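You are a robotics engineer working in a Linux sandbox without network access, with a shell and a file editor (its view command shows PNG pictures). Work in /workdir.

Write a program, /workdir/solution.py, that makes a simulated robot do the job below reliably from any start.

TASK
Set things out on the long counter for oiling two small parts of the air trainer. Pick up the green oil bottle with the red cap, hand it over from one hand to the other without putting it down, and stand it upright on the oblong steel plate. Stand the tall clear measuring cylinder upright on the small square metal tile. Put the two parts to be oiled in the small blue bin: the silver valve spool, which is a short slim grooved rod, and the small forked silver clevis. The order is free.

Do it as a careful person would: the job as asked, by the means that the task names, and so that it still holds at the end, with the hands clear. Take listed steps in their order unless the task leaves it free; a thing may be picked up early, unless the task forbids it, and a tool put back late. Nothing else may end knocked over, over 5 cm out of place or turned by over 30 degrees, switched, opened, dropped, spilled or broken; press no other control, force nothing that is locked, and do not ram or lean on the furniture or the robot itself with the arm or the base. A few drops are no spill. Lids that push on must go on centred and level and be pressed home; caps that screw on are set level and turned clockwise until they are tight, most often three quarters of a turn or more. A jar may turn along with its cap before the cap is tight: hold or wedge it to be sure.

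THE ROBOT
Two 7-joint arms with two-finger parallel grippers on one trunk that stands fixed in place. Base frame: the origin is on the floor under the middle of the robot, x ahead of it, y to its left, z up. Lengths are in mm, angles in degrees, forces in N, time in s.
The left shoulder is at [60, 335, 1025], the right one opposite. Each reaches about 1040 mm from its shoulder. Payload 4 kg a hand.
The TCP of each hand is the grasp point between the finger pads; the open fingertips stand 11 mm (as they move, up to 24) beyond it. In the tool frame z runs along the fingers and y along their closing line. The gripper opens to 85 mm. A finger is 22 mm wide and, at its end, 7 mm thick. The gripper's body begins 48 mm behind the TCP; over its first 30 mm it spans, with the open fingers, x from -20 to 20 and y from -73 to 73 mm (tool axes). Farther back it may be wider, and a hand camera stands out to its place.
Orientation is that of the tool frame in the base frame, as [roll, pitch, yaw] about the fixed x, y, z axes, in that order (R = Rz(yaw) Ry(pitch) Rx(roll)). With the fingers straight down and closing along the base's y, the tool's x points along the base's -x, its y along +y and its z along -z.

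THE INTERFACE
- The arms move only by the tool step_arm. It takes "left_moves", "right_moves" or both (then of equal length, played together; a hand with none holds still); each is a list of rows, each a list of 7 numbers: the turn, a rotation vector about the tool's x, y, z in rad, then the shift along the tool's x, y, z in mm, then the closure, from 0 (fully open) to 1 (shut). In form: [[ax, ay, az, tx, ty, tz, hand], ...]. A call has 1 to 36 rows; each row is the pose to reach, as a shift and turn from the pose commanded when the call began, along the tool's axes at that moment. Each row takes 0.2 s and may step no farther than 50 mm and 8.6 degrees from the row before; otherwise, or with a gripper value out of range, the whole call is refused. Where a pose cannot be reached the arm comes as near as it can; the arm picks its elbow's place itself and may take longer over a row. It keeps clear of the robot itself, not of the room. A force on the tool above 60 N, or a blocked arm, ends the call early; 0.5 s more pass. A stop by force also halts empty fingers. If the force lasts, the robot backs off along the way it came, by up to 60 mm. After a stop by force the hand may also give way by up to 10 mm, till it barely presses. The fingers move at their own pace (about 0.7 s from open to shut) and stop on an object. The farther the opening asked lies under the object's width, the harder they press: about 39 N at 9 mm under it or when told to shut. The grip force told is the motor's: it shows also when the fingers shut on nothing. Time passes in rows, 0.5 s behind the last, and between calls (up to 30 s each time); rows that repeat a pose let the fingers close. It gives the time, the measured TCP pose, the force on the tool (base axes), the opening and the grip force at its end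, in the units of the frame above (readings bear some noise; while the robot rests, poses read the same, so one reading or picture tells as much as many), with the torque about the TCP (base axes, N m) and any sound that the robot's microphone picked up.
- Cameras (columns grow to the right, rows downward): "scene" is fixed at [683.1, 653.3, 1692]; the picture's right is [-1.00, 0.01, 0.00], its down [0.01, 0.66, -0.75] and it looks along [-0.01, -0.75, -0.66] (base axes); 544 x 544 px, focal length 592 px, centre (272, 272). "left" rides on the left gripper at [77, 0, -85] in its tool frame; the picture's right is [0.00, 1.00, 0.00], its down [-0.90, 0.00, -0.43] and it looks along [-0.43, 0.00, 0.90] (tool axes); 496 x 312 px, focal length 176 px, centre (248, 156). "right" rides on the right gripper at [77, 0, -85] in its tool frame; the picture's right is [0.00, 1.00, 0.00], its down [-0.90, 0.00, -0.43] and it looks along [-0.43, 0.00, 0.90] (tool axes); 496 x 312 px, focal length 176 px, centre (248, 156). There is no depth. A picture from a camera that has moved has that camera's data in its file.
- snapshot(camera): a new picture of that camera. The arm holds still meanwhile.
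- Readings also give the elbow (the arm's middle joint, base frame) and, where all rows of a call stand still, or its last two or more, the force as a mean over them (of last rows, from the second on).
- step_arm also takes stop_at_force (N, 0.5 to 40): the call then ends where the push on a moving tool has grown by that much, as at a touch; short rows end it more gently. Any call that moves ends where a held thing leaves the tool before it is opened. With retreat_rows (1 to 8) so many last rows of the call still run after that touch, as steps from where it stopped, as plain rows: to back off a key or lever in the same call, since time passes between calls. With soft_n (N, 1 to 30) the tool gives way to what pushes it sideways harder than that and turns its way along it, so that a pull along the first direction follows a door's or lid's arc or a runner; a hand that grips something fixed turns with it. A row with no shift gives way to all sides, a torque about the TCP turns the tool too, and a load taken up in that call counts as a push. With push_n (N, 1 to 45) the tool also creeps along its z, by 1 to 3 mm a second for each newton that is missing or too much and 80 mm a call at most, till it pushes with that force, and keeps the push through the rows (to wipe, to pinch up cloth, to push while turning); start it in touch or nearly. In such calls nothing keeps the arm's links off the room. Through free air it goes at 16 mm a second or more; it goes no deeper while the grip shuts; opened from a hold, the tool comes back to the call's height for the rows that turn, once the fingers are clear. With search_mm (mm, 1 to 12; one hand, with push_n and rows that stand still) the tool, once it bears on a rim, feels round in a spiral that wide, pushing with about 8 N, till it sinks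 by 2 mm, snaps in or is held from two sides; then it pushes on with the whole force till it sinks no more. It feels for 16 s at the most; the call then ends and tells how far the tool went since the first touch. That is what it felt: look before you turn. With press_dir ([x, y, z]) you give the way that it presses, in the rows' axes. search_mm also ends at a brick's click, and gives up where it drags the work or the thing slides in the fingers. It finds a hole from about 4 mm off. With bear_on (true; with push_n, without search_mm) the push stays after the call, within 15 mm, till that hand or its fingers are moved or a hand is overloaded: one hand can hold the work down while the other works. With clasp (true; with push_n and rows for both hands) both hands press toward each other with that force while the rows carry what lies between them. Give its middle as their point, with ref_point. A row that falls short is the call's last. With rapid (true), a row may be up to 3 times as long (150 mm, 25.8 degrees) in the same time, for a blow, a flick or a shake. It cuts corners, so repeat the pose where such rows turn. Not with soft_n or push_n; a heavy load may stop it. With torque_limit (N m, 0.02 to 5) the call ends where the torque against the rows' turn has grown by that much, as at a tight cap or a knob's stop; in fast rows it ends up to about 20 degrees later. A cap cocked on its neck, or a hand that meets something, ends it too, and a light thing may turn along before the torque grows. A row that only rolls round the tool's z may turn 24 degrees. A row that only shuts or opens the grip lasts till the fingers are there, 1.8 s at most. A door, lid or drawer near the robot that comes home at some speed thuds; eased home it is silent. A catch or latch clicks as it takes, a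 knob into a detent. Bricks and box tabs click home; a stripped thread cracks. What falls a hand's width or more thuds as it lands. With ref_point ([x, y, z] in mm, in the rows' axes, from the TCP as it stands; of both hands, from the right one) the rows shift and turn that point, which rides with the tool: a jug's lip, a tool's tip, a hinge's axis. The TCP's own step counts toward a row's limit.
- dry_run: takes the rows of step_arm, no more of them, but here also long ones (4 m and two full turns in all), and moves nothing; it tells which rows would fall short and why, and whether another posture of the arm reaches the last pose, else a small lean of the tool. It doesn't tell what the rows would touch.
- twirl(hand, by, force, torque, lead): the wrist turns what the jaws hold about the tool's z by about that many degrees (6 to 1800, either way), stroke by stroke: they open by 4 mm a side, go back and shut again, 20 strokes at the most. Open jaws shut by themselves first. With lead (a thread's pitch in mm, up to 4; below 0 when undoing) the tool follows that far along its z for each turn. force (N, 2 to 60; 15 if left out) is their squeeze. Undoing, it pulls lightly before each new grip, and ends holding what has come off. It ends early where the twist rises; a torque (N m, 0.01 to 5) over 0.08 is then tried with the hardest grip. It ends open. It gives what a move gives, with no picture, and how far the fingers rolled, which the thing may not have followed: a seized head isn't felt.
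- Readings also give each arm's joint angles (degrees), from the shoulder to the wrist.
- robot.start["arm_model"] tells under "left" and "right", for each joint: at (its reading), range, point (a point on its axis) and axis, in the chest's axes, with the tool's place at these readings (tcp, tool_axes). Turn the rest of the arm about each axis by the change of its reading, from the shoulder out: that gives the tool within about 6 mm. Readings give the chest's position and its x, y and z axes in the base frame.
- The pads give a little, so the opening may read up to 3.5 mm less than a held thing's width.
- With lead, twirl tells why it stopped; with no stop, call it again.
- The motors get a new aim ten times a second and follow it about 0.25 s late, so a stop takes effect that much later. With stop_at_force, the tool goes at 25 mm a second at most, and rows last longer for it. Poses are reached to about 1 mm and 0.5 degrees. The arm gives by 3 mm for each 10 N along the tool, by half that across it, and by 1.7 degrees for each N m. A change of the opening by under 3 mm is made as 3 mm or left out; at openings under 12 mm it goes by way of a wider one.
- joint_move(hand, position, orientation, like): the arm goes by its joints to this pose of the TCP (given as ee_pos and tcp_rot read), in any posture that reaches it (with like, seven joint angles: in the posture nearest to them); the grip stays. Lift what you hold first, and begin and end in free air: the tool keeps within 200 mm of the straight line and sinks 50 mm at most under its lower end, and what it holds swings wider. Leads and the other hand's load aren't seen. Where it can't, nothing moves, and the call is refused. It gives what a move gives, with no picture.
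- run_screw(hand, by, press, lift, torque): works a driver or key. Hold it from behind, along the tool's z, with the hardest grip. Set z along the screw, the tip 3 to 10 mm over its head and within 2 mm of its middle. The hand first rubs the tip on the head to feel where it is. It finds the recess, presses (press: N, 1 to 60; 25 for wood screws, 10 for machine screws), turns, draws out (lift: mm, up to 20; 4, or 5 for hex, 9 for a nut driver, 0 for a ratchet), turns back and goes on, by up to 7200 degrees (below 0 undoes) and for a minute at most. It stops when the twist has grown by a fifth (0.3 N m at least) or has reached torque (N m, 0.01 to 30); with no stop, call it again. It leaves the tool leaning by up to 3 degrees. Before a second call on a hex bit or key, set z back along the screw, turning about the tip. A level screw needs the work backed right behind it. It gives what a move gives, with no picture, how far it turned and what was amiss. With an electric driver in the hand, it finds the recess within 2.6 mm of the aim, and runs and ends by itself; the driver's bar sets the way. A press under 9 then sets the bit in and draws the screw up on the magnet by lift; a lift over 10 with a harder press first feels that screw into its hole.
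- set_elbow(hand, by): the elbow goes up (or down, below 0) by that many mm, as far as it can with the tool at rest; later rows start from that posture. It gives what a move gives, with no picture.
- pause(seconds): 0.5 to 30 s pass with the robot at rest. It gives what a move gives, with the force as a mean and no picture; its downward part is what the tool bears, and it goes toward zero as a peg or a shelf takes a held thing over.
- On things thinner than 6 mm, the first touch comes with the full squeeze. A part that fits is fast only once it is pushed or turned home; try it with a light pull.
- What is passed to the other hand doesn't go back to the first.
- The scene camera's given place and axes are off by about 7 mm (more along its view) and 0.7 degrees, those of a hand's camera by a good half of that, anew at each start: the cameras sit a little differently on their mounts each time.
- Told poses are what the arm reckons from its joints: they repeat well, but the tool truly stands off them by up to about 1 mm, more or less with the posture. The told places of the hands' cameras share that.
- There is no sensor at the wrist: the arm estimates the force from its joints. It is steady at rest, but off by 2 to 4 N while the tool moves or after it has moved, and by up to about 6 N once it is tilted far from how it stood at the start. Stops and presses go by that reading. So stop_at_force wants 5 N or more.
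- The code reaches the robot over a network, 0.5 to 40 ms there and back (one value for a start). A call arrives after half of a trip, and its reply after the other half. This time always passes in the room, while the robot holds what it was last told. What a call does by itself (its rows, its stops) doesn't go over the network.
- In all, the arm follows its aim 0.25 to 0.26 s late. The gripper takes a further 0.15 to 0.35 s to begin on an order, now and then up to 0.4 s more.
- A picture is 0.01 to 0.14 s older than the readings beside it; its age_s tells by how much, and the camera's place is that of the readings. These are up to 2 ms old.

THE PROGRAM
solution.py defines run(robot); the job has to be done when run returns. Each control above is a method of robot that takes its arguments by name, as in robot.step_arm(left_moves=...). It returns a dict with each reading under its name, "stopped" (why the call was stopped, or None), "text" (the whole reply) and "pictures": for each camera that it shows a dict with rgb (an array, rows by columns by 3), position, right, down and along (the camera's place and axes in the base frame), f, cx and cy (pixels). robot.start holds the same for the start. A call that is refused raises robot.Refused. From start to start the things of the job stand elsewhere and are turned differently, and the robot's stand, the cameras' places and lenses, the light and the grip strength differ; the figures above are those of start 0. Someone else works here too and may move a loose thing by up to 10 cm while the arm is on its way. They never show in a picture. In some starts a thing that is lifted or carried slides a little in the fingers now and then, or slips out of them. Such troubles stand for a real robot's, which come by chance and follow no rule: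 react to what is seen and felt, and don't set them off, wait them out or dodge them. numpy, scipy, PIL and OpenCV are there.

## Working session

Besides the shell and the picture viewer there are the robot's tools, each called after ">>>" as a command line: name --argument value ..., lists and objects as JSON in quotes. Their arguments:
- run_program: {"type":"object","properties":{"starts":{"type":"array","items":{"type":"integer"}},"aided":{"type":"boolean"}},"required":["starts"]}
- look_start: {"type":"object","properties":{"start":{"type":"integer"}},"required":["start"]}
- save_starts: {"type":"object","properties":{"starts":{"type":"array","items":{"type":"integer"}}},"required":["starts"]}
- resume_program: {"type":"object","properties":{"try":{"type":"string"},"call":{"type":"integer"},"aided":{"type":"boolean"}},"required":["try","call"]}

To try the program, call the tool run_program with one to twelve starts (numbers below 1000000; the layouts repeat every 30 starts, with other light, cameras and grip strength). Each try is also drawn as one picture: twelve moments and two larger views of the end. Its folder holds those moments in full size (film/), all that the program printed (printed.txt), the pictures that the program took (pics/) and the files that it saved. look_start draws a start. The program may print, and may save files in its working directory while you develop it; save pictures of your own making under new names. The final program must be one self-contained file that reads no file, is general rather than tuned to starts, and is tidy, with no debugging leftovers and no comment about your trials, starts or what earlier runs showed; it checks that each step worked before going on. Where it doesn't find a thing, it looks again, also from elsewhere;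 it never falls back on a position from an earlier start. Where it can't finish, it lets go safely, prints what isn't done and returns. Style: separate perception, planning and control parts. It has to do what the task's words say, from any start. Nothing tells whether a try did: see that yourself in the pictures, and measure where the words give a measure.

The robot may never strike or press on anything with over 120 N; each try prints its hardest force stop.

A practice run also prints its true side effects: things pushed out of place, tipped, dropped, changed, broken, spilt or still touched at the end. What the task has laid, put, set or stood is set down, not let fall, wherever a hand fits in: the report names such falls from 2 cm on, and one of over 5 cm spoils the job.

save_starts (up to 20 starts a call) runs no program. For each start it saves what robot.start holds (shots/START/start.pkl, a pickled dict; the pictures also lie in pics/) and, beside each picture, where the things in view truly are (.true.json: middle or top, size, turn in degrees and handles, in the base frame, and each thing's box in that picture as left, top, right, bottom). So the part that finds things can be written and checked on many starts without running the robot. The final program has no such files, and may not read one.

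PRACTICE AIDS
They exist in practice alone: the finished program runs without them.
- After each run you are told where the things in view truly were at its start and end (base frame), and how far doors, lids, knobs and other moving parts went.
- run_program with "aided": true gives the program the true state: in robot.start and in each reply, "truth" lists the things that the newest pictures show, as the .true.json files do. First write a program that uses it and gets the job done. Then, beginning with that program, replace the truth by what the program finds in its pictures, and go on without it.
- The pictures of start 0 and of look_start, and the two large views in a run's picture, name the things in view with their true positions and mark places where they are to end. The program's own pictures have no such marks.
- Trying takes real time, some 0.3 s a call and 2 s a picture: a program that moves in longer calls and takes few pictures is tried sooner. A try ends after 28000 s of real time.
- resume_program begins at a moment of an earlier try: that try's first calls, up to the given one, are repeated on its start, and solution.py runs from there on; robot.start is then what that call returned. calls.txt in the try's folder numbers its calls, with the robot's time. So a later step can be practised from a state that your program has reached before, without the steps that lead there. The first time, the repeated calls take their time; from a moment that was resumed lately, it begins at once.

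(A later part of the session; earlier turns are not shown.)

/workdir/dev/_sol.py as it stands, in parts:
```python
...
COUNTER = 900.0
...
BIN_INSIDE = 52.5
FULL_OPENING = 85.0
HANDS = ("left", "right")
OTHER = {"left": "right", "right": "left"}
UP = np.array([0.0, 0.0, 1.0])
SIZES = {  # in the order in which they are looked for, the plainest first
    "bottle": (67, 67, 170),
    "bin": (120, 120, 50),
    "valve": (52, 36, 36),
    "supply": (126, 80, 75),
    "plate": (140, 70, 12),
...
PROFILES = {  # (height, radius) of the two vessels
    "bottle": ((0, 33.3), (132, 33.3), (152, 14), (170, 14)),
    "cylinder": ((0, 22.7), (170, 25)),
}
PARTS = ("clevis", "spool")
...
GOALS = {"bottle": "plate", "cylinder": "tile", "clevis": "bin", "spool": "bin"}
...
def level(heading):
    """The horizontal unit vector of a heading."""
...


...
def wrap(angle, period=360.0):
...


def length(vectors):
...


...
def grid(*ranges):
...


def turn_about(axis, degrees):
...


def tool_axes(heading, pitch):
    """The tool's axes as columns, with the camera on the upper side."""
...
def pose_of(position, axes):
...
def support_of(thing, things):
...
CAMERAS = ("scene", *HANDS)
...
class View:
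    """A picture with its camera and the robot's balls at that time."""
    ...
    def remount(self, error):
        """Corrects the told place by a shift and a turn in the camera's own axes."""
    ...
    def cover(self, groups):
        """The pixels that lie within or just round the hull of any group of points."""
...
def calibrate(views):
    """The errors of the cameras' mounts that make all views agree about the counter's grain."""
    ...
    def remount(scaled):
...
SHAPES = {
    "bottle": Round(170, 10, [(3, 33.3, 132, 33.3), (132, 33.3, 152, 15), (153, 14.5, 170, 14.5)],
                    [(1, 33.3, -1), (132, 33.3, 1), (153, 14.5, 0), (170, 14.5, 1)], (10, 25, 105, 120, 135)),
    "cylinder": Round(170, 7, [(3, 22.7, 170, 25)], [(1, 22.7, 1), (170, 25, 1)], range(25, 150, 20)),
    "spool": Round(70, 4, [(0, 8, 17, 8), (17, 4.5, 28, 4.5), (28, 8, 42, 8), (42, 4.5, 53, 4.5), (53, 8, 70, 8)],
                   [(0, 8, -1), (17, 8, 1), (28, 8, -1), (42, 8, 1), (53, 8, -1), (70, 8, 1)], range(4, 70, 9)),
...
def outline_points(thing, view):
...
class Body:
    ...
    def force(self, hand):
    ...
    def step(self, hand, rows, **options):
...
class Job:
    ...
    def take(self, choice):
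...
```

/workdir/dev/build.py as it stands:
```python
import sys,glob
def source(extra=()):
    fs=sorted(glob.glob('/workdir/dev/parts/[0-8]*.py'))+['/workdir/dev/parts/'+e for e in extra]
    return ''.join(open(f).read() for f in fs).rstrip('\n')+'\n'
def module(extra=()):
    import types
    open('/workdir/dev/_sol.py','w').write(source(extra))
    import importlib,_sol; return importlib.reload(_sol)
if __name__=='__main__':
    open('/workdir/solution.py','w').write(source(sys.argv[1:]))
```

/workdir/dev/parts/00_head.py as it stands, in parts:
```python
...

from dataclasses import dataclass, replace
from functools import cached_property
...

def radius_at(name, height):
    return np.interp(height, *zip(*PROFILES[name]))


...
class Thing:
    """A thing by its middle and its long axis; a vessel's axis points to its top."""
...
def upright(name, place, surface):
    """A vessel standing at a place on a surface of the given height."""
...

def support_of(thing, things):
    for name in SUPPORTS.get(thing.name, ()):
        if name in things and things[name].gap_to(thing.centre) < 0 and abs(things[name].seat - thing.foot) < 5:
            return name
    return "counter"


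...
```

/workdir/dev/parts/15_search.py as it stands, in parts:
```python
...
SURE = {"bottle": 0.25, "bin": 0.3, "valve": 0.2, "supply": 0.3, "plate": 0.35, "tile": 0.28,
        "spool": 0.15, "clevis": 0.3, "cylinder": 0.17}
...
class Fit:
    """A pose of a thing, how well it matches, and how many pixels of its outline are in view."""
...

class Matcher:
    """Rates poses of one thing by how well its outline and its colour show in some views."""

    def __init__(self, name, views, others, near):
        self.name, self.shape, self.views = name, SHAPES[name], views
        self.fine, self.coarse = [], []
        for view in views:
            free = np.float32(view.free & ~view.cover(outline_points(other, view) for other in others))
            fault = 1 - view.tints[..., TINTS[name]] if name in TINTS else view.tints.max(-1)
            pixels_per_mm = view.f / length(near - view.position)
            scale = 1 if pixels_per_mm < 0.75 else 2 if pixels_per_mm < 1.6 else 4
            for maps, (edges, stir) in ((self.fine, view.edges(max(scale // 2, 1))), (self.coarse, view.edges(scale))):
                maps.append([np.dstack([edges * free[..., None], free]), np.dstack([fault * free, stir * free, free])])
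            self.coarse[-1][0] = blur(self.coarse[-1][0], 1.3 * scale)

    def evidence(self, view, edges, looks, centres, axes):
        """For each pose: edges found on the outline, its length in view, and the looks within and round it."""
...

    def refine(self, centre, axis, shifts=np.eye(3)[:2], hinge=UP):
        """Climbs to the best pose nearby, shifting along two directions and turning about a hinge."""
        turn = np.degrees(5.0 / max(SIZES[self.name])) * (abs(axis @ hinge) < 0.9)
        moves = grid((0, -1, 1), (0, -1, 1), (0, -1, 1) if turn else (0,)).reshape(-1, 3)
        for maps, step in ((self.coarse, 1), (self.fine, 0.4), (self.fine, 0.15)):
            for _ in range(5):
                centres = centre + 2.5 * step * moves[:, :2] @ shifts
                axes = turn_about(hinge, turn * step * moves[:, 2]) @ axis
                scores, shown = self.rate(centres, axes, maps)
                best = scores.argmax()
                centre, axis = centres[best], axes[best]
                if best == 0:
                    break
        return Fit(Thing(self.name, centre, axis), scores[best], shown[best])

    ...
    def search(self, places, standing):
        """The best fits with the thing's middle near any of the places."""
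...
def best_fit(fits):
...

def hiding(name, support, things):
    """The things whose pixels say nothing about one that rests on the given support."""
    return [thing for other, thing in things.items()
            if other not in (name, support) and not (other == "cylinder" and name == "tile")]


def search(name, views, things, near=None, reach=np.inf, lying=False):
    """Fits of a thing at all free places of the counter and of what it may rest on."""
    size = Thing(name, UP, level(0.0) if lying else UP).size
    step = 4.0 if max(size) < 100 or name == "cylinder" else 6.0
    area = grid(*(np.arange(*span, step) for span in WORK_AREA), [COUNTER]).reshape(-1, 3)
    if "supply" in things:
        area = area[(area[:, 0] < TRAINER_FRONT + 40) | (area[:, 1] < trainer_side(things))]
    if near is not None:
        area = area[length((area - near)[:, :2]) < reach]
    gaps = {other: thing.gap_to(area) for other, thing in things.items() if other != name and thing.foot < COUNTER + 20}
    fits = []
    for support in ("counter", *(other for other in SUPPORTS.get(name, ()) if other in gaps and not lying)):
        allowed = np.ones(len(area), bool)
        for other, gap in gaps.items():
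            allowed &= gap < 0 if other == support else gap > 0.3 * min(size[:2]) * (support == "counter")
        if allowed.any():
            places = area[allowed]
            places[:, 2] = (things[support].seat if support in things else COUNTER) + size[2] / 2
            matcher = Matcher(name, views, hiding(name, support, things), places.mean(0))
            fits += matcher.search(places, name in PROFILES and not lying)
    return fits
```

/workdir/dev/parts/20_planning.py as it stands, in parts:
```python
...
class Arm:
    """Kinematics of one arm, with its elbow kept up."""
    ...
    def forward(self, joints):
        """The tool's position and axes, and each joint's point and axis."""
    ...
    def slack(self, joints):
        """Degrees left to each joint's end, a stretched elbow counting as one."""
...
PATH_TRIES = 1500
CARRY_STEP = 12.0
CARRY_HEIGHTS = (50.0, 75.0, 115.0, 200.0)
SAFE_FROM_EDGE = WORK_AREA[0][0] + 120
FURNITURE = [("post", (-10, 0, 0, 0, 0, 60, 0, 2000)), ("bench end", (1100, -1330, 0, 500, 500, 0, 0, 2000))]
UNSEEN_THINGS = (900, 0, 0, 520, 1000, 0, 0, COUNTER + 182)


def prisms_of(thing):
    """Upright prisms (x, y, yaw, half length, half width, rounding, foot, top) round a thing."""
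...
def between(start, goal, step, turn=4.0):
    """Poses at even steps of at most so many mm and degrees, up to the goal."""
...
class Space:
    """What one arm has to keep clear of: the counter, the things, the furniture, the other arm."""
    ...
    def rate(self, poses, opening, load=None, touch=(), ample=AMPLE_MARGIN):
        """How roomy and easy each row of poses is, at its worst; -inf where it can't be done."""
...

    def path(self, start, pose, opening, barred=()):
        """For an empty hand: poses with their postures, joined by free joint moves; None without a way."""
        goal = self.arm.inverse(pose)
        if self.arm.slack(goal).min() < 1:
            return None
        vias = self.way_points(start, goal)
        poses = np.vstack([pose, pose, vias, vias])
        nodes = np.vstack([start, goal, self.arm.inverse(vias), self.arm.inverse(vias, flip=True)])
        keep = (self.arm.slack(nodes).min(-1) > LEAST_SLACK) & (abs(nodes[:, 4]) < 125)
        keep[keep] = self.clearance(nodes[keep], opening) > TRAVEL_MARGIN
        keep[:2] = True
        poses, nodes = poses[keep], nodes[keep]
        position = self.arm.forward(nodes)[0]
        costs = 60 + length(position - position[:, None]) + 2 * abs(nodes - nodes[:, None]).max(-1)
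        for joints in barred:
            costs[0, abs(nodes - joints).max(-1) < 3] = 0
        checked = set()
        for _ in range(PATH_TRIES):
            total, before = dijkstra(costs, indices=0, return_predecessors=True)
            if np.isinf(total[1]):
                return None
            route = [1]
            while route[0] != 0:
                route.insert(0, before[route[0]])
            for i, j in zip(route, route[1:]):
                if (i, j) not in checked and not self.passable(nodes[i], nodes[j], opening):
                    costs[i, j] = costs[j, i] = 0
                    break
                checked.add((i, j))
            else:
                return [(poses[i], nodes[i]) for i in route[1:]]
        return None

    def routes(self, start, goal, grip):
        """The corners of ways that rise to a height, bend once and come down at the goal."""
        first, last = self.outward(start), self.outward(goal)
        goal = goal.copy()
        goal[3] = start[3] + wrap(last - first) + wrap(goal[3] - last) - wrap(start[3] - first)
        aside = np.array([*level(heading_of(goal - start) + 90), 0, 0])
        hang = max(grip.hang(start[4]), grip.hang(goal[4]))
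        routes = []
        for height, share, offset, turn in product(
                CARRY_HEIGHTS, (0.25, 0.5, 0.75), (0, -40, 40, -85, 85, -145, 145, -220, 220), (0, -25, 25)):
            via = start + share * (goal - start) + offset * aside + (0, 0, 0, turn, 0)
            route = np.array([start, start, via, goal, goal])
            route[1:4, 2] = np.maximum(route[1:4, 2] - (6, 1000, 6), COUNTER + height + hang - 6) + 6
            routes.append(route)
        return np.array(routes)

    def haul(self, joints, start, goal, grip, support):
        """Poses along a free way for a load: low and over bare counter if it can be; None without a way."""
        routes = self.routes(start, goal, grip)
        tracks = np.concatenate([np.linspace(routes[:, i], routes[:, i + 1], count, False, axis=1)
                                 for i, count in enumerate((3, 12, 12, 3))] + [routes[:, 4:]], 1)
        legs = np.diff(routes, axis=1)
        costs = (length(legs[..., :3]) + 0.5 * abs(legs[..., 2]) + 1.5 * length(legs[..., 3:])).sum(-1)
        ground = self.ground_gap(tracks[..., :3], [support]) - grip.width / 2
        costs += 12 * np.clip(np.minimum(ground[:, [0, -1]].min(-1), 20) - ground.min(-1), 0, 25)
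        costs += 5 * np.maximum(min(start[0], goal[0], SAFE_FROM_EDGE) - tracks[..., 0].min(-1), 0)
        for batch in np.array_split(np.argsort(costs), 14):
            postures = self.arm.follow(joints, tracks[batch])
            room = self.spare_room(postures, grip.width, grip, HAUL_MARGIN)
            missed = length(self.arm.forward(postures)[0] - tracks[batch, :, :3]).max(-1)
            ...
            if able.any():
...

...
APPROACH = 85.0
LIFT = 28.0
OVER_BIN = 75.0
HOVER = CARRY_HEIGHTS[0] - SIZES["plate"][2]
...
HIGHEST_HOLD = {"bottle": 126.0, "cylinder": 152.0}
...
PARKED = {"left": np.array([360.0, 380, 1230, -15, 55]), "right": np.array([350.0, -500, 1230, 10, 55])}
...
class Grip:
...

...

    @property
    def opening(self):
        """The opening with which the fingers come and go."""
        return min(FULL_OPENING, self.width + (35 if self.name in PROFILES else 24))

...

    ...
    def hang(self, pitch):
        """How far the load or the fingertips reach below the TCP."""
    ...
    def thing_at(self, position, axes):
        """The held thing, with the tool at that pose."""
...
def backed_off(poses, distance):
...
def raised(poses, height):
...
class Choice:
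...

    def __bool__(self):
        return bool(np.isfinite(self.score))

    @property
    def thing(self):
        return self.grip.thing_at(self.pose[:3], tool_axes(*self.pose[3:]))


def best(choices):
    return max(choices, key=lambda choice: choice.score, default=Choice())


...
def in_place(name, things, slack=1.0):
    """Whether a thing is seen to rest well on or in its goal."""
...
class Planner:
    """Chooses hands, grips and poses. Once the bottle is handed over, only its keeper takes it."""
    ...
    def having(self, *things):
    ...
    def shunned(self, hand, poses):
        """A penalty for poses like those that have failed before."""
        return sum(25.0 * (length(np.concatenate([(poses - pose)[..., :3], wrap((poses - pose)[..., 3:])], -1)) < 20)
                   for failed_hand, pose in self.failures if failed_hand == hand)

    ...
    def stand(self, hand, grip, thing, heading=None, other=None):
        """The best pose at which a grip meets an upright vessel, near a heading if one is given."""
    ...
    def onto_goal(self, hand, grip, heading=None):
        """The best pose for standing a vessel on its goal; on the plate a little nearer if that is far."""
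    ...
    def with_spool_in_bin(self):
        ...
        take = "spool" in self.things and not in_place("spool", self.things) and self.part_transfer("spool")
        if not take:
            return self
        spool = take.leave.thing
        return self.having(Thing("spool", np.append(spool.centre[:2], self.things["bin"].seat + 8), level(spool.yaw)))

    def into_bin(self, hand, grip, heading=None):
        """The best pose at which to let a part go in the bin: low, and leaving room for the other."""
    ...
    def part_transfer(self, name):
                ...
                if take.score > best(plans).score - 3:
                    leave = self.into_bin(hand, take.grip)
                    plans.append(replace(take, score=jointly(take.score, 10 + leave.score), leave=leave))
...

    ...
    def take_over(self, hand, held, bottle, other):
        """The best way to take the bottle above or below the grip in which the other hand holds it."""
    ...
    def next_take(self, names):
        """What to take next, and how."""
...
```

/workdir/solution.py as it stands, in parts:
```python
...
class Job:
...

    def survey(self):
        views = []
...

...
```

```bash
cd /workdir/dev; python3 - <<'E'
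p='parts/20_planning.py'; s=open(p).read()
def rep(a,b):
    global s
    assert s.count(a)==1,(s.count(a),a); s=s.replace(a,b)
rep('''        for height, share, offset, turn in product(
                CARRY_HEIGHTS, (0.25, 0.5, 0.75), (0, -40, 40, -85, 85, -145, 145, -220, 220), (0, -25, 25)):
            via = start + share * (goal - start) + offset * aside + (0, 0, 0, turn, 0)
            route = np.array([start, start, via, goal, goal])
            route[1:4, 2] = np.maximum(route[1:4, 2] - (6, 1000, 6), COUNTER + height + hang - 6) + 6
            routes.append(route)
''','''        for height, share, offset in product(CARRY_HEIGHTS, (0.25, 0.5, 0.75), DETOURS):
            for turned, swerve in ((share, 0), (share, -25), (share, 25), (0, 0), (1, 0)):
                via = start + (share, share, share, turned, turned) * (goal - start) + offset * aside
                route = np.array([start, start, via + (0, 0, 0, swerve, 0), goal, goal])
                route[1:4, 2] = np.maximum(route[1:4, 2] - (6, 1000, 6), COUNTER + height + hang - 6) + 6
                routes.append(route)
''')
rep("SAFE_FROM_EDGE =","DETOURS = (0, -40, 40, -85, 85, -145, 145, -220, 220)\nSAFE_FROM_EDGE =")
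rep("length(legs[..., 3:])).sum(-1)\n","length(legs[..., 3:])).sum(-1)\n        costs += 0.3 * np.hypot(length(legs[..., :3]), 3 * length(legs[..., 3:])).sum(-1)\n")
rep("np.array_split(np.argsort(costs), 14)","np.array_split(np.argsort(costs), 20)")
rep("leave = self.into_bin(hand, take.grip)","leave = self.into_bin(hand, take.grip, take.pose[3])")
open(p,'w').write(s)
E
cat > parts/17_world.py <<'E'
# --------------------------------------------------------------------------
# Perception: keeping track of the things
# --------------------------------------------------------------------------

MOVED_AT_MOST = 135.0
WELL_SHOWN = 50.0


def clearly_better(new, old):
    return new.score > 1.12 * old.score + 0.02


class World:
    """What the pictures have shown of the things and of the cameras."""

    def __init__(self):
        self.mounts = dict.fromkeys(CAMERAS, np.zeros(6))
        self.things = {}
        self.fits = {}
        self.phantoms = []

    def view(self, camera, picture, balls):
        view = View(camera, picture, balls)
        view.remount(self.mounts[camera])
        return view

    def best_real(self, fits):
        """The best fit, leaving out places where a close look has shown nothing."""
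        return best_fit(fit for fit in fits if not any(
            phantom.name == fit.thing.name and length(phantom.centre - fit.thing.centre) < 15
            for phantom in self.phantoms))

    def find(self, names, views):
        """Searches the whole counter for things."""
        for name in names:
            fit = self.best_real(search(name, views, self.things))
            if name in PROFILES and fit.score < 1.5 * SURE[name]:
                fit = self.best_real([*search(name, views, self.things, lying=True), *filter(None, [fit])])
            if fit.sure:
                self.things[name] = fit.thing

    def follow(self, name, views, loads):
        """Keeps a thing where it was, unless the views show it elsewhere or plainly not there."""
        thing, others = self.things[name], {**self.things, **loads}
        matcher = Matcher(name, views, others, support_of(thing, self.things), thing.centre)
        old, new = matcher.fit(thing), matcher.refine(thing.centre, thing.axis)
        self.fits[name] = new
        if new.score > 0.7 * SURE[name]:
            if clearly_better(new, old):
                self.things[name] = new.thing
        elif old.shown > WELL_SHOWN:
            found = self.best_real(search(name, views, others, thing.centre, MOVED_AT_MOST))
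            if found.score > 1.2 * SURE[name]:
                self.things[name], self.fits[name] = found.thing, found

    def update(self, views, loads):
        """Follows all things, and tells whether any has changed its place."""
        before = dict(self.things)
        for name in SIZES:
            if name in self.things:
                self.follow(name, views, loads)
        return any(self.things[name] is not thing for name, thing in before.items())

    def confirm(self, name):
        """Whether the last look has shown a thing where it is taken to be; if not, it is forgotten."""
        if self.fits[name].score < 0.7 * SURE[name]:
            self.phantoms.append(self.things.pop(name))
        return name in self.things

    def in_hand(self, vessel, axes, views):
        """A held vessel as the views show it: it may have slid or tilted between the pads."""
        ahead = np.cross(vessel.axis, axes[:, 1])
        matcher = Matcher(vessel.name, views, {}, None, vessel.centre)
        slides = grid(np.arange(-12.0, 91, 3), np.arange(-9, 10, 3), np.arange(-15, 16, 3)).reshape(-1, 3)
        centres = vessel.centre + slides[:, :2] @ np.array([-vessel.axis, ahead])
        tilts = turn_about(axes[:, 1], slides[:, 2]) @ vessel.axis
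        starts = np.argsort(-matcher.rate(centres, tilts, matcher.coarse)[0])[:4]
        new = best_fit(matcher.refine(centre, axis, np.array([vessel.axis, ahead]), axes[:, 1])
                       for centre, axis in [(vessel.centre, vessel.axis), *zip(centres[starts], tilts[starts])])
        return new.thing if new.score > 0.7 * SURE[vessel.name] and clearly_better(new, matcher.fit(vessel)) else vessel


E
python3 - <<'E'
p='/workdir/dev/parts/15_search.py'; s=open(p).read()
def rep(a,b):
    global s
    assert s.count(a)==1,(s.count(a),a); s=s.replace(a,b)
rep('''    @property
    def sure(self):
        return self.thing is not None and self.score > SURE[self.thing.name]
''','''    def __bool__(self):
        return self.thing is not None

    @property
    def sure(self):
        return bool(self) and self.score > SURE[self.thing.name]
''')
rep('''    """Rates poses of one thing by how well its outline and its colour show in some views."""

    def __init__(self, name, views, others, near):
        self.name, self.shape, self.views = name, SHAPES[name], views
        self.fine, self.coarse = [], []
        for view in views:
            free = np.float32(view.free & ~view.cover(outline_points(other, view) for other in others))
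''','''    """Rates poses of one thing on a support by how well its outline and its colour show in some views."""

    def __init__(self, name, views, things, support, near):
        self.name, self.shape, self.views = name, SHAPES[name], views
        self.fine, self.coarse = [], []
        hiding = [thing for other, thing in things.items()
                  if other not in (name, support) and not (other == "cylinder" and name == "tile")]
        for view in views:
            free = np.float32(view.free & ~view.cover(outline_points(thing, view) for thing in hiding))
            if support == "bin":
                free *= view.cover([mouth_of(things["bin"])])
''')
rep('''    def refine(self''','''    def fit(self, thing):
        scores, shown = self.rate(thing.centre[None], thing.axis[None], self.fine)
        return Fit(thing, scores[0], shown[0])

    def refine(self''')
rep('''def hiding(name, support, things):
    """The things whose pixels say nothing about one that rests on the given support."""
    return [thing for other, thing in things.items()
            if other not in (name, support) and not (other == "cylinder" and name == "tile")]


''','')
rep('''class Matcher:''','''def mouth_of(box):
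    """The inner corners of the bin's rim."""
    return box.centre + (box.top - box.centre[2]) * UP + 1.35 * BIN_INSIDE * level(box.yaw + np.arange(45, 360, 90))


class Matcher:''')
rep("Matcher(name, views, hiding(name, support, things), places.mean(0))","Matcher(name, views, things, support, places.mean(0))")
open(p,'w').write(s)
E
cat > parts/30_control.py <<'E'
# --------------------------------------------------------------------------
# Control: the arms
# --------------------------------------------------------------------------

SQUEEZE = 11.0
TOUCH_FORCE = 6.0
BUMP_FORCE = 12.0
MOST_ROWS = 36


class Setback(Exception):
    """A step didn't work out; the job gets the hands free, looks again and plans anew."""


class Body:
    """The two arms: their readings, their loads and their elementary moves."""

    def __init__(self, robot):
        self.robot = robot
        self.reading = robot.start
        chest = np.array(robot.start["chest position"])
        self.arms = {hand: Arm(robot.start["arm_model"][hand], chest) for hand in HANDS}
        self.closure = dict.fromkeys(HANDS, 0.0)
        self.held = dict.fromkeys(HANDS)

    def joints(self, hand):
        return np.array(self.reading[f"{hand}_joint angles"])

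    def opening(self, hand):
        return min(self.reading[f"{hand}_opening"], FULL_OPENING)

    def tool(self, hand):
        axes = Rotation.from_euler("xyz", self.reading[f"{hand}_tcp_rot"], degrees=True).as_matrix()
        return np.array(self.reading[f"{hand}_ee_pos"]), axes

    def pose(self, hand):
        return pose_of(*self.tool(hand))

    def load(self, hand):
        return self.held[hand].thing_at(*self.tool(hand))

    def balls(self, hand, loaded=True):
        return np.vstack(self.arms[hand].balls(self.joints(hand), self.opening(hand), loaded and self.held[hand] or None))

    def feels(self, hand, grip):
        """Whether the fingers stand as they do with that grip's thing between them."""
        return -6 < self.opening(hand) - grip.width < 5

    def call(self, control, **arguments):
        """Runs a control and gives the reason why it stopped early, if it did."""
        try:
            self.reading = control(**arguments)
        except self.robot.Refused as refusal:
            return f"was refused a move: {refusal}"
        return self.reading["stopped"]

    def glide_through(self, hand, poses, feel=None):
        """Moves the tool through poses, one a row; with feel, only until it meets that force."""
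        for first in range(0, len(poses), MOST_ROWS):
            some, (position, axes) = poses[first:first + MOST_ROWS], self.tool(hand)
            turns = Rotation.from_matrix(axes.T @ tool_axes(some[:, 3], some[:, 4])).as_rotvec()
            rows = np.column_stack([turns, (some[:, :3] - position) @ axes, np.full(len(some), self.closure[hand])])
            options = {"stop_at_force": feel} if feel else {}
            stopped = self.call(self.robot.step_arm, **{f"{hand}_moves": rows.tolist()}, **options)
            if stopped:
                return stopped
        return None

    def glide(self, hand, pose, step=12.0, feel=None):
        start = self.pose(hand)
        return self.glide_through(hand, between(start, start + pose_change(start, pose), step), feel)

    def swing(self, hand, position, axes, joints):
        angles = Rotation.from_matrix(axes).as_euler("xyz", degrees=True)
        return self.call(self.robot.joint_move, hand=hand, position=position.tolist(), orientation=angles.tolist(),
                         like=joints.tolist())

    def set_opening(self, hand, opening):
        closure = float(np.clip(1 - opening / FULL_OPENING, 0, 1))
        if closure != self.closure[hand]:
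            self.closure[hand] = closure
            self.call(self.robot.step_arm, **{f"{hand}_moves": [[0, 0, 0, 0, 0, 0, closure]] * 3})


# --------------------------------------------------------------------------
# Control: the job
# --------------------------------------------------------------------------

LOOKOUTS = (
    {"left": ((430, 150, 1250, 0, 65), (670, 130, 1220, -8, 55), (560, 10, 1210, -65, 62)),
     "right": ((430, -430, 1250, 0, 65), (620, -470, 1230, -10, 50), (580, -230, 1210, 65, 62))},
    {"left": ((470, 260, 1150, -20, 75), (770, 200, 1150, -5, 55), (700, -40, 1150, -30, 55)),
     "right": ((450, -150, 1150, 25, 75), (760, -300, 1150, 0, 55), (560, -600, 1150, -25, 70))},
)
MOST_ROUNDS = 16
MOST_STAGES = 45
TRIES = 3


class Job:
    """Does the four transfers, looking before, during and after each step."""

    def __init__(self, robot):
        self.body = Body(robot)
        self.world = World()
        self.giver = None
        self.keeper = None
        self.failures = []
        self.ways_out = {}

    @property
    def planner(self):
        return Planner(self.body.arms, self.world.things, self.giver, self.keeper, self.failures)

    def space(self, hand, blind=False):
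        return Space(self.body.arms[hand], self.world.things, self.body.balls(OTHER[hand]), blind)

    # Looking

    def snap(self, camera):
        picture = self.body.robot.snapshot(camera=camera)["pictures"][camera]
        return self.world.view(camera, picture, np.vstack([self.body.balls(hand, loaded=False) for hand in HANDS]))

    def look(self):
        """Brings the things and the loads up to date, and tells whether anything has changed."""
        body, views = self.body, [self.snap(camera) for camera in CAMERAS]
        changed, loads = False, {}
        for hand, grip in body.held.items():
            if grip:
                load, (position, axes) = body.load(hand), body.tool(hand)
                loads[grip.name] = seen = self.world.in_hand(load, axes, views) if grip.name in PROFILES else load
                if seen is not load:
                    body.held[hand] = replace(grip, centre=(seen.centre - position) @ axes, axis=seen.axis @ axes)
                    changed = True
        return self.world.update(views, loads) or changed

    def survey(self, first=False):
        """Looks from several places for the things that aren't known, and from others if that isn't enough."""
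        views = []
        for lookouts in LOOKOUTS:
            missing = [name for name in SIZES if name not in self.world.things]
            if not missing:
                return
            for hand in () if first else HANDS:
                self.park(hand)
            for hand in HANDS:
                self.body.set_opening(hand, FULL_OPENING)
                for pose in lookouts[hand]:
                    with suppress(Setback):
                        self.travel(hand, np.array(pose, float), blind=True)
                    views.append(self.snap(hand))
                self.travel(hand, PARKED[hand], blind=True)
            views += [self.snap(camera) for camera in CAMERAS]
            if first:
                self.world.mounts, first = calibrate(views), False
            self.world.find(missing, views)

    # Moving

    def check(self, hand, stopped=None):
        """Raises a setback if a hand has lost its load or a move was cut short."""
        for holder, grip in self.body.held.items():
            if grip and not self.body.feels(holder, grip):
                self.body.held[holder] = None
                opening = FULL_OPENING if grip.name in PROFILES else grip.width
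                self.ways_out.setdefault(holder, (opening, raised(self.body.pose(holder), 130)))
                raise Setback(f"the {holder} hand has no hold of the {grip.name}")
        if stopped:
            raise Setback(f"the {hand} hand {stopped}")

    def travel(self, hand, pose, blind=False, watch=None):
        """Takes an empty hand to a pose through free air; calls watch at the halts on the way."""
        body, barred = self.body, []
        for _ in range(4 * TRIES):
            path = self.space(hand, blind).path(body.joints(hand), pose, body.opening(hand), barred)
            if path is None:
                break
            for leg in path:
                stopped = body.swing(hand, *leg)
                if stopped and stopped.startswith("was refused"):
                    barred.append(leg[-1])
                    break
                self.check(hand, stopped)
                barred = []
                if leg is path[-1]:
                    return
                if watch and watch():
                    break
        raise Setback(f"the {hand} hand has no free way")

    def park(self, hand):
        if length(pose_change(self.body.pose(hand), PARKED[hand])) > 10:
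            self.travel(hand, PARKED[hand])

    def withdraw(self, hand):
        """Opens a hand and takes it out by the way that was noted for it."""
        if hand in self.ways_out:
            opening, pose = self.ways_out.pop(hand)
            self.body.held[hand] = None
            self.body.set_opening(hand, opening)
            self.body.glide(hand, pose)

    def carry(self, hand, aim, hover, support=None, fussy=True):
        """Takes a load in stages to just over the pose that aim chooses, and gives that choice."""
        body, poses = self.body, None
        for _ in range(MOST_STAGES):
            if self.look() or poses is None:
                grip, start = body.held[hand], body.pose(hand)
                if fussy and grip.precarious:
                    raise Setback(f"the {grip.name} has slid too far in the {hand} hand")
                choice, poses = self.planner.way(hand, aim, grip, start, hover, support, body.joints(hand), self.space(hand))
                if not choice:
                    raise Setback(f"the {hand} hand has no free way for the {grip.name}")
            if not len(poses):
                return choice
            stage, poses = np.split(poses, [self.space(hand).stage(poses, grip)])
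            self.check(hand, body.glide_through(hand, stage))
            if length((body.pose(hand) - stage[-1])[:3]) > 10:
                self.fail(choice, "falls short")
        raise Setback(f"the {hand} hand doesn't get there")

    def fail(self, choice, how):
        self.failures.append((choice.hand, choice.pose))
        raise Setback(f"the {choice.hand} hand {how} with the {choice.grip.name}")

    # Skills

    def grasp(self, choice, locate):
        """Comes up to a thing, correcting by what locate gives after each look, and shuts the fingers on it."""
        body, hand, grip = self.body, choice.hand, choice.grip
        planned, door = locate(), backed_off(choice.pose, APPROACH)

        def aim():
            thing = locate()
            turn = 0 if thing.standing else wrap(thing.yaw - planned.yaw, 180)
            if length(thing.centre - planned.centre) > 9 or abs(turn) > 12:
                raise Setback(f"the {grip.name} isn't where it was")
            return grip.poses(thing.centre, choice.pose[3] + turn, choice.pose[4])

        def watch():
            changed = self.look()
            aim()
            return changed

        body.set_opening(hand, grip.opening)
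        try:
            self.travel(hand, door, watch=watch)
        except Setback:
            self.failures.append((hand, choice.pose))
            raise
        for distance in (35, 0):
            self.look()
            pose = backed_off(aim(), distance)
            if grip.name in self.world.things and not self.world.confirm(grip.name):
                raise Setback(f"the {grip.name} isn't seen from close by")
            self.ways_out[hand] = grip.opening, door
            body.glide(hand, pose, 8.0, BUMP_FORCE)
            if length((body.pose(hand) - pose)[:3]) > 4:
                self.fail(choice, "can't get at its place")
        body.set_opening(hand, grip.width + 5)
        body.set_opening(hand, grip.width - SQUEEZE)
        if not body.feels(hand, grip):
            self.fail(choice, "has missed its grip")
        body.held[hand] = grip

    def pick_up(self, choice):
        hand, name = choice.hand, choice.grip.name
        self.park(OTHER[hand])
        self.grasp(choice, lambda: self.world.things[name])
        draw = self.planner.draw(hand, self.world.things[name])
        del self.world.things[name], self.ways_out[hand]
        pose = self.body.pose(hand) + draw
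        if length(draw) > 0:
            self.check(hand, self.body.glide(hand, pose, 4.0))
        self.check(hand, self.body.glide(hand, raised(pose, LIFT), 7.0))

    def hand_over(self, take):
        """The giver offers the bottle over the counter, and lets go once the other hand holds it."""
        body, giver, receiver = self.body, take.hand, OTHER[take.hand]
        self.giver = giver
        meeting = self.planner.meeting(take, body.pose(giver))
        if not meeting:
            self.fail(take, "finds no place to meet the other")
        self.carry(giver, lambda planner, grip, start: planner.offer(meeting, grip), 0.0)
        choice = self.planner.take_over(receiver, body.held[giver], body.load(giver), body.balls(giver, loaded=False))
        if not choice:
            self.fail(meeting, "leaves the other no room")
        self.grasp(choice, lambda: body.load(giver))
        self.check(giver)
        del self.ways_out[receiver]
        self.ways_out[giver] = FULL_OPENING, backed_off(body.pose(giver), APPROACH)
        self.withdraw(giver)
        self.check(receiver)
        self.look()
        if body.load(receiver).foot < COUNTER + 3:
            raise Setback("the bottle has sunk onto the counter")
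        self.keeper = receiver

    def set_down(self, choice):
        """Sinks a load until it rests, lets go and backs off."""
        body, hand, pose = self.body, choice.hand, choice.pose.copy()
        surface = pose[2] - choice.grip.hang(pose[4])
        for _ in range(TRIES):
            stopped = body.pose(hand)[2] > pose[2] + 10 and body.glide(hand, raised(pose, 9), 4.0, TOUCH_FORCE)
            stopped = stopped or body.glide(hand, raised(pose, -12), 1.0, TOUCH_FORCE)
            self.check(hand)
            if not stopped or body.pose(hand)[2] > pose[2] + 4:
                self.look()
                pose[2] = surface + body.held[hand].hang(pose[4])
            if body.pose(hand)[2] < pose[2] + 4:
                return self.release(hand, surface, choice.grip.opening, backed_off(body.pose(hand), APPROACH))
        return self.fail(choice, "meets something on the way down")

    def release(self, hand, surface, opening, way_out):
        load = self.body.load(hand)
        self.ways_out[hand] = opening, way_out
        self.withdraw(hand)
        self.world.things[load.name] = come_to_rest(load, surface)

    def stand_on_goal(self, hand):
        goal = GOALS[self.body.held[hand].name]
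        self.set_down(self.carry(hand, lambda planner, grip, start: planner.onto_goal(hand, grip, start[3]), HOVER, goal))

    def lay_in_bin(self, hand):
        body = self.body
        choice = self.carry(hand, lambda planner, grip, start: planner.into_bin(hand, grip, start[3]), OVER_BIN, "bin")
        body.glide(hand, raised(choice.pose, -1), 3.0, TOUCH_FORCE)
        self.check(hand)
        floor = self.world.things["bin"].seat
        if body.pose(hand)[2] > max(choice.pose[2] + 4, floor + choice.grip.hang(choice.pose[4]) + 17):
            body.glide(hand, raised(choice.pose, OVER_BIN), 8.0)
            self.fail(choice, "meets something in the bin")
        self.release(hand, floor, choice.grip.width + 6, raised(choice.pose, OVER_BIN))

    def put_aside(self, hand, place=None):
        """Leaves a load on bare counter: at a place, or as near as can be."""
        def aim(planner, grip, start):
            return planner.stand(hand, grip, place, start[3]) if place else planner.put_aside(hand, grip, start)

        self.set_down(self.carry(hand, aim, CARRY_HEIGHTS[0], fussy=False))

    def insist(self, hand, action, *arguments):
        """Does something with a load, and again after a setback while the hand still holds it."""
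        for tries_left in reversed(range(TRIES)):
            try:
                return action(*arguments)
            except Setback as setback:
                if not (tries_left and self.body.held[hand]):
                    raise
                print(f"Trying again: {setback}.")
                self.withdraw(OTHER[hand])

    def transfer(self, choice):
        hand, name = choice.hand, choice.grip.name
        self.pick_up(choice)
        if choice.aside:
            return self.put_aside(hand, choice.aside if choice.aside.standing else None)
        if choice.leave.hand != hand:
            self.insist(hand, self.hand_over, choice)
            self.park(hand)
            hand = OTHER[hand]
        return self.insist(hand, self.lay_in_bin if name in PARTS else self.stand_on_goal, hand)

    # The whole

    def undone(self):
        things = self.world.things
        return [name for name in GOALS if not in_place(name, things) or (name == "bottle" and not self.keeper)]

    def get_free(self):
        """Leaves any load in a safe place and takes both hands out from among the things."""
        for hand in HANDS:
            self.withdraw(hand)
        for hand in HANDS:
            if self.body.held[hand]:
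                try:
                    self.park(OTHER[hand])
                    self.insist(hand, self.put_aside, hand)
                except Setback:
                    self.let_down(hand)

    def let_down(self, hand):
        """Sinks a load straight down until it meets something, and lets go there."""
        body = self.body
        if body.held[hand]:
            pose = body.pose(hand)
            pose[2] = COUNTER + body.held[hand].hang(pose[4]) - 10
            body.glide(hand, pose, 2.0, TOUCH_FORCE)
            self.ways_out[hand] = body.held[hand].opening, backed_off(body.pose(hand), APPROACH)
        self.withdraw(hand)

    def round(self):
        """Does the next open step, or checks the result; tells whether there is nothing left to do."""
        self.look()
        if any(name not in self.world.things for name in (*GOALS, *GOALS.values())):
            self.survey()
        names = [name for name in self.undone() if {name, GOALS[name]} <= set(self.world.things)]
        choice = names and self.planner.next_take(names)
        if choice:
            self.transfer(choice)
            return False
        undone = self.undone()
        for hand in HANDS:
            self.park(hand)
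        self.look()
        return self.undone() == undone

    def do(self):
        self.survey(first=True)
        for _ in range(MOST_ROUNDS):
            try:
                if self.round():
                    break
            except Setback as setback:
                print(f"Planning anew: {setback}.")
                self.get_free()


def run(robot):
    job = Job(robot)
    try:
        job.do()
    except Exception as error:
        print(f"Giving up: {error!r}.")
        for hand in HANDS:
            job.let_down(hand)
    for name in job.undone():
        print(f"Not done: the {name} isn't known to be set out on or in the {GOALS[name]}.")
E
```

```text
(no output)
```

```bash
cd /workdir/dev; python3 - <<'E'
def edit(p,*pairs):
    s=open(p).read()
    for a,b in pairs:
        assert s.count(a)==1,(p,s.count(a),a); s=s.replace(a,b)
    open(p,'w').write(s)
edit('parts/00_head.py',
("from dataclasses import","from collections import namedtuple\nfrom contextlib import suppress\nfrom dataclasses import"),
('''def radius_at(''','''def pose_change(start, goal):
    return np.concatenate([(goal - start)[..., :3], wrap((goal - start)[..., 3:])], -1)


def radius_at('''),
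('''def support_of(''','''def come_to_rest(thing, surface):
    """A thing as it rests on a surface once it is let go."""
    axis = UP if thing.name in PROFILES else level(thing.yaw)
    return replace(upright(thing.name, thing.centre, surface), axis=axis)


def support_of('''))
edit('parts/20_planning.py',
('''    def path(self, start, pose, opening, barred=()):
        """For an empty hand: poses with their postures, joined by free joint moves; None without a way."""''',
'''    def legs(self, start, pose, opening, barred, halt):
        """The joint moves of a path, with a halt a little before its end if one is asked for."""
        path = self.path(start, pose, opening, barred)
        legs = [Leg(pose[:3], tool_axes(*pose[3:]), joints, joints) for pose, joints in path]
        if halt and legs:
            joints = np.linspace(legs[-2].joints if len(legs) > 1 else start, legs[-1].joints, 40)
            positions, axes = self.arm.forward(joints)[:2]
            left = length(positions - positions[-1])
            if left[0] > 1.5 * HALT_BEFORE:
                i = np.flatnonzero(left > HALT_BEFORE)[-1]
                legs.insert(-1, Leg(positions[i], axes[i], joints[i], joints[-1]))
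        return legs

    def path(self, start, pose, opening, barred):
        """For an empty hand: poses with their postures, joined by free joint moves; none without a way."""'''),
('''        if self.arm.slack(goal).min() < 1:
            return None''','''        if self.arm.slack(goal).min() < 1:
            return []'''),
('''            if np.isinf(total[1]):
                return None''','''            if np.isinf(total[1]):
                break'''),
('''for i in route[1:]]
        return None''','''for i in route[1:]]
        return []'''),
("CARRY_STEP = 12.0\n","HALT_BEFORE = 120.0\nCARRY_STEP = 12.0\n"),
('''UNSEEN_THINGS = (900, 0, 0, 520, 1000, 0, 0, COUNTER + 182)
''','''UNSEEN_THINGS = (900, 0, 0, 520, 1000, 0, 0, COUNTER + 182)

Leg = namedtuple("Leg", "position axes joints bound_for")
'''),
('''    @property
    def endwise(self):''','''    @property
    def precarious(self):
        return self.name in PROFILES and not (self.height < HIGHEST_HOLD[self.name] and -5 < self.upright_pitch < 50)

    @property
    def endwise(self):'''),
('''        return sum(25.0 * (length(np.concatenate([(poses - pose)[..., :3], wrap((poses - pose)[..., 3:])], -1)) < 20)
                   for failed_hand, pose in self.failures if failed_hand == hand)''',
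'''        return sum(25.0 * (length(pose_change(pose, poses)) < 20) for failed, pose in self.failures if failed == hand)'''),
('''        spool = take.leave.thing
        return self.having(Thing("spool", np.append(spool.centre[:2], self.things["bin"].seat + 8), level(spool.yaw)))
''','''        return self.having(come_to_rest(take.leave.thing, self.things["bin"].seat))
'''),
('''        if not take:
            return self
        return self.having(come_to_rest(take.leave.thing, self.things["bin"].seat))
''','''        return self.having(come_to_rest(take.leave.thing, self.things["bin"].seat)) if take else self
'''),
('''        return self.grip.thing_at(self.pose[:3], tool_axes(*self.pose[3:]))
''','''        return self.grip.thing_at(self.pose[:3], tool_axes(*self.pose[3:]))

    def adapted_to(self, grip):
        """The pose that has a vessel upright at the same place, after it has moved in the hand."""
        return replace(self, grip=grip, pose=grip.poses(self.thing.centre, self.pose[3], grip.upright_pitch))
'''))
edit('parts/17_world.py',
('''        """The best fit, leaving out places where a close look has shown nothing."""
        return best_fit(fit for fit in fits if not any(
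            phantom.name == fit.thing.name and length(phantom.centre - fit.thing.centre) < 15
            for phantom in self.phantoms))
''','''        """The best fit, but rather not one at a place where a close look has shown nothing."""
        def refuted(thing):
            return any(ghost.name == thing.name and length(ghost.centre - thing.centre) < 15 for ghost in self.refuted)

        return max(fits, key=lambda fit: (fit.sure and not refuted(fit.thing), fit.score), default=Fit())
'''),
("self.phantoms = []","self.refuted = []"),
('''        """Whether the last look has shown a thing where it is taken to be; if not, it is forgotten."""
        if self.fits[name].score < 0.7 * SURE[name]:
            self.phantoms.append(self.things.pop(name))
''','''        """Forgets a thing if the last look has shown its place without it; tells whether it is still known."""
        if name in self.things and self.fits[name].shown > WELL_SHOWN and self.fits[name].score < 0.5 * SURE[name]:
            self.refuted.append(self.things.pop(name))
'''),
('''        self.mounts = dict.fromkeys(CAMERAS, np.zeros(6))
''','''        self.mounts = {}
'''),
("view.remount(self.mounts[camera])","view.remount(self.mounts.get(camera, np.zeros(6)))"),
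('''        """Searches the whole counter for things."""
''','''        """Searches the whole counter for things; the first views also tell how the cameras are mounted."""
        self.mounts = self.mounts or calibrate(views)
'''))
edit('parts/30_control.py',
('''    def swing(self, hand, position, axes, joints):
        angles = Rotation.from_matrix(axes).as_euler("xyz", degrees=True)
        return self.call(self.robot.joint_move, hand=hand, position=position.tolist(), orientation=angles.tolist(),
                         like=joints.tolist())
''','''    def swing(self, hand, leg):
        angles = Rotation.from_matrix(leg.axes).as_euler("xyz", degrees=True, suppress_warnings=True)
        return self.call(self.robot.joint_move, hand=hand, position=leg.position.tolist(),
                         orientation=angles.tolist(), like=leg.joints.tolist())
'''),
('''        return np.vstack(self.arms[hand].balls(self.joints(hand), self.opening(hand), loaded and self.held[hand] or None))
''','''        load = self.held[hand] if loaded else None
        return np.vstack(self.arms[hand].balls(self.joints(hand), self.opening(hand), load))
'''),
('''return f"was refused a move: {refusal}"''','''return f"{REFUSED}: {refusal}"'''),
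("MOST_ROWS = 36\n",'MOST_ROWS = 36\nREFUSED = "was refused a move"\n'),
('''    def survey(self, first=False):''','''    def survey(self):'''),
('''            for hand in () if first else HANDS:
                self.park(hand)
            for hand in HANDS:
                self.body.set_opening(hand, FULL_OPENING)
                for pose in lookouts[hand]:
                    with suppress(Setback):
                        self.travel(hand, np.array(pose, float), blind=True)
                    views.append(self.snap(hand))
                self.travel(hand, PARKED[hand], blind=True)
            views += [self.snap(camera) for camera in CAMERAS]
            if first:
                self.world.mounts, first = calibrate(views), False
            self.world.find(missing, views)
''','''            for hand in HANDS if self.world.things else ():
                with suppress(Setback):
                    self.park(hand)
            for hand in HANDS:
                self.body.set_opening(hand, FULL_OPENING)
                for pose in (*lookouts[hand], PARKED[hand]):
                    with suppress(Setback):
                        self.travel(hand, np.array(pose, float), blind=True)
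                        views.append(self.snap(hand))
            views.append(self.snap("scene"))
            self.world.find(missing, views)
'''),
('''        body, barred = self.body, []
        for _ in range(4 * TRIES):
            path = self.space(hand, blind).path(body.joints(hand), pose, body.opening(hand), barred)
            if path is None:
                break
            for leg in path:
                stopped = body.swing(hand, *leg)
                if stopped and stopped.startswith("was refused"):
                    barred.append(leg[-1])
                    break
                self.check(hand, stopped)
                barred = []
                if leg is path[-1]:
                    return
                if watch and watch():
                    break
''','''        body, barred, legs = self.body, [], []
        for _ in range(MOST_LEGS):
            legs = legs or self.space(hand, blind).legs(body.joints(hand), pose, body.opening(hand), barred, watch)
            if not legs:
                break
            leg = legs.pop(0)
            stopped = body.swing(hand, leg)
            if stopped and stopped.startswith(REFUSED):
                barred, legs = [*barred, leg.bound_for], []
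                continue
            self.check(hand, stopped)
            if not legs:
                return
            if watch and watch():
                legs = []
'''),
("MOST_STAGES = 45\n","MOST_STAGES = 45\nMOST_LEGS = 15\n"),
('''            self.body.glide(hand, pose)

''','''            if self.body.glide(hand, pose):
                self.body.glide(hand, pose, 4.0, BUMP_FORCE)

    def way(self, hand, aim, hover, support):
        """The choice of aim that the load can be hauled to, and the poses on the way there."""
        grip, start = self.body.held[hand], self.body.pose(hand)
        for _ in range(2 * TRIES):
            choice = (support is None or support in self.world.things) and aim(grip, start)
            if not choice:
                break
            goal = raised(choice.pose, hover)
            if length(pose_change(start, goal)) < 4:
                return choice, ()
            poses = self.space(hand).haul(self.body.joints(hand), start, goal, grip, support)
            if poses is not None:
                return choice, poses
            self.failures.append((hand, choice.pose))
        raise Setback(f"the {hand} hand has no free way for the {grip.name}")

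'''),
('''                grip, start = body.held[hand], body.pose(hand)
                if fussy and grip.precarious:
                    raise Setback(f"the {grip.name} has slid too far in the {hand} hand")
                choice, poses = self.planner.way(hand, aim, grip, start, hover, support, body.joints(hand), self.space(hand))
                if not choice:
                    raise Setback(f"the {hand} hand has no free way for the {grip.name}")
            if not len(poses):
                return choice
            stage, poses = np.split(poses, [self.space(hand).stage(poses, grip)])
''','''                if fussy and body.held[hand].precarious:
                    raise Setback(f"the load has slid too far in the {hand} hand")
                choice, poses = self.way(hand, aim, hover, support)
            if not len(poses):
                if support and not self.world.confirm(support):
                    raise Setback(f"the {support} isn't seen from close by")
                return choice
            stage, poses = np.split(poses, [self.space(hand).stage(poses, choice.grip)])
'''),
('''            body.glide(hand, pose, 8.0, BUMP_FORCE)
''','''            body.glide(hand, pose, 8.0, BUMP_FORCE)
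            self.check(hand)
'''),
("lambda planner, grip, start: planner.offer(meeting, grip), 0.0)","lambda grip, _: meeting.adapted_to(grip), 0.0)"),
('''        self.check(giver)
        del self''','''        del self'''),
("lambda planner, grip, start: planner.onto_goal(hand, grip, start[3]), HOVER, goal))","lambda grip, start: self.planner.onto_goal(hand, grip, start[3]), HOVER, goal))"),
("lambda planner, grip, start: planner.into_bin(","lambda grip, start: self.planner.into_bin("),
('''        def aim(planner, grip, start):
            return planner.stand(hand, grip, place, start[3]) if place else planner.put_aside(hand, grip, start)
''','''        def aim(grip, start):
            planner = self.planner
            return planner.stand(hand, grip, place, start[3]) if place else planner.put_aside(hand, grip, start)
'''),
('''        self.world.things[load.name] = come_to_rest(load, surface)
''','''        self.world.things[load.name] = come_to_rest(load, surface)
        self.look()
        self.world.confirm(load.name)
'''),
('''        for hand in HANDS:
            self.withdraw(hand)
        for hand in HANDS:''','''        for hand in list(self.ways_out):
            self.withdraw(hand)
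        for hand in HANDS:'''),
('''        self.look()
        if any(name not in''','''        if any(name not in'''),
('''        self.look()
        return self.undone() == undone
''','''        self.look()
        for name in GOALS:
            self.world.confirm(name)
        return self.undone() == undone
'''),
('''        self.survey(first=True)
''',''),
('''                self.get_free()
''','''                self.get_free()
                self.look()
'''))
E
cat > parts/90_truth.py <<'E'


# ---- development only: logs the calls and compares what the program believes with the truth
import pickle, sys, time, traceback, copy
np.set_printoptions(precision=1, suppress=True, linewidth=200)
NAMES={'air tool oil can':'bottle','steel slide plate':'plate','measuring cylinder':'cylinder','polished metal tile':'tile','valve spool':'spool','rod clevis':'clevis','parts bin':'bin','power supply box':'supply','valve body':'valve'}
TRUTH={}
LOG=[]
LOOKS=[]
class Proxy:
    def __init__(s,r): s.r=r; s.start=r.start; s.Refused=r.Refused; s.note(r.start); LOG.append(('start',{},r.start,dict(TRUTH)))
    def note(s,rep):
        for t in rep.get('truth',[]):
            if t['name'] in NAMES and 'centre' in t: TRUTH[NAMES[t['name']]]={**t,'call':len(LOG)}
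            if t['name']=='bin blue' and TRUTH.get('bin',{}).get('call')!=len(LOG): TRUTH['bin']={'centre':[t['top'][0],t['top'][1],t['top'][2]+22],'yaw':t['yaw'],'tilt':0,'call':len(LOG)}
    def __getattr__(s,n):
        def f(**k):
            try: rep=getattr(s.r,n)(**k)
            except s.Refused as e:
                print('  after',len(LOG)-1,n,'REFUSED',str(e)[:90],np.array(k.get('position',0)),np.array(k.get('like',0))); raise
            s.note(rep)
            LOG.append((n,k,{a:b for a,b in rep.items() if a not in('truth',)},dict(TRUTH)))
            if rep['stopped'] and 'as much as' not in rep['stopped']: print('  call',len(LOG)-1,n,rep['stopped'][:90])
            return rep
        return f
def plain(t): return (t.name,np.array(t.centre),np.array(t.axis))
_look=Job.look; _transfer=Job.transfer; _find=World.find; SAID={}
def compare(job,things):
    for n,t in things.items():
        T=TRUTH.get(n)
        if T and len(LOG)-T['call']<=3:
            d=t.centre-np.array(T['centre'])
            if length(d)>(4 if n!='supply' else 6) and length(d-SAID.get(n,0))>3: print('  call',len(LOG)-1,'WRONG',n,d,'tilt',T['tilt']); SAID[n]=d
def look(s):
    before={n:plain(t) for n,t in s.world.things.items()}; hb={h:(g.name,g.width,g.centre,g.axis) for h,g in s.body.held.items() if g}; old=dict(s.body.held)
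    r=_look(s)
    LOOKS.append(dict(call=len(LOG),before=before,held=hb,after={n:plain(t) for n,t in s.world.things.items()},held_after={h:(g.name,g.width,g.centre,g.axis) for h,g in s.body.held.items() if g},fits={n:(f.score,f.shown) for n,f in s.world.fits.items()},mounts=s.world.mounts))
    for n,t in s.world.things.items():
        if n in before and length(t.centre-before[n][1])>6: print('  call',len(LOG)-1,'moved',n,t.centre-before[n][1])
    for h,g in s.body.held.items():
        if g and length(g.centre-old[h].centre)>5: print('  call',len(LOG)-1,'slid',g.name,'to %.0f'%g.height)
    compare(s,{**s.world.things,**{g.name:s.body.load(h) for h,g in s.body.held.items() if g and g.name in PROFILES}})
    return r
def transfer(s,c):
    print(len(LOG)-1,c.grip.name,c.hand[0],'%.0f'%c.score,'aside' if c.aside else ''); return _transfer(s,c)
def find(s,names,views):
    _find(s,names,views)
    for n in names:
        if n not in s.things: print('  NOT FOUND',n)
        elif n in TRUTH and length(s.things[n].centre-TRUTH[n]['centre'])>4: print('  find WRONG',n,s.things[n].centre-TRUTH[n]['centre'])
Job.look=look; Job.transfer=transfer; World.find=find
_do=Job.do
def do(s):
    try: _do(s)
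    except Exception: traceback.print_exc(file=sys.stdout); raise
Job.do=do
_run=run
def run(robot):
    t=time.process_time()
    try: _run(Proxy(robot))
    finally: pickle.dump(LOG,open('log.pkl','wb')); pickle.dump(LOOKS,open('looks.pkl','wb')); print('calls',len(LOG),'looks',len(LOOKS),'cpu %.0f'%(time.process_time()-t))
E
python3 -c "import scipy; print(scipy.__version__); from scipy.spatial.transform import Rotation as R; print(R.from_euler('xyz',[180,-90,10],degrees=True).as_euler('xyz',degrees=True,suppress_warnings=True))"; python3 build.py 90_truth.py; python3 -m pyflakes ../solution.py 2>&1 | head; df -h /workdir | tail -1; du -sh /workdir/runs
```

```text
1.16.1
python3.13: No module named pyflakes
/dev/vda        252G  2.0G   80G   3% /
601M	/workdir/runsTraceback (most recent call last):
  File "<string>", line 1, in <module>
    import scipy; print(scipy.__version__); from scipy.spatial.transform import Rotation as R; print(R.from_euler('xyz',[180,-90,10],degrees=True).as_euler('xyz',degrees=True,suppress_warnings=True))
                                                                                                     ~~~~~~~~~~~~~~~~~~~~~~~~~~~~~~~~~~~~~~~~~~~~~~~~~~~~~~^^^^^^^^^^^^^^^^^^^^^^^^^^^^^^^^^^^^^^^^^^^
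  File "scipy/spatial/transform/_rotation.pyx", line 2086, in scipy.spatial.transform._rotation.Rotation.as_euler
TypeError: as_euler() got an unexpected keyword argument 'suppress_warnings'
```

```bash
cd /workdir/dev; sed -i 's/, suppress_warnings=True//' parts/30_control.py; python3 build.py 90_truth.py; python3 -c "
import sys; sys.path.insert(0,'/workdir'); import solution"
```

```text
(no output)
```

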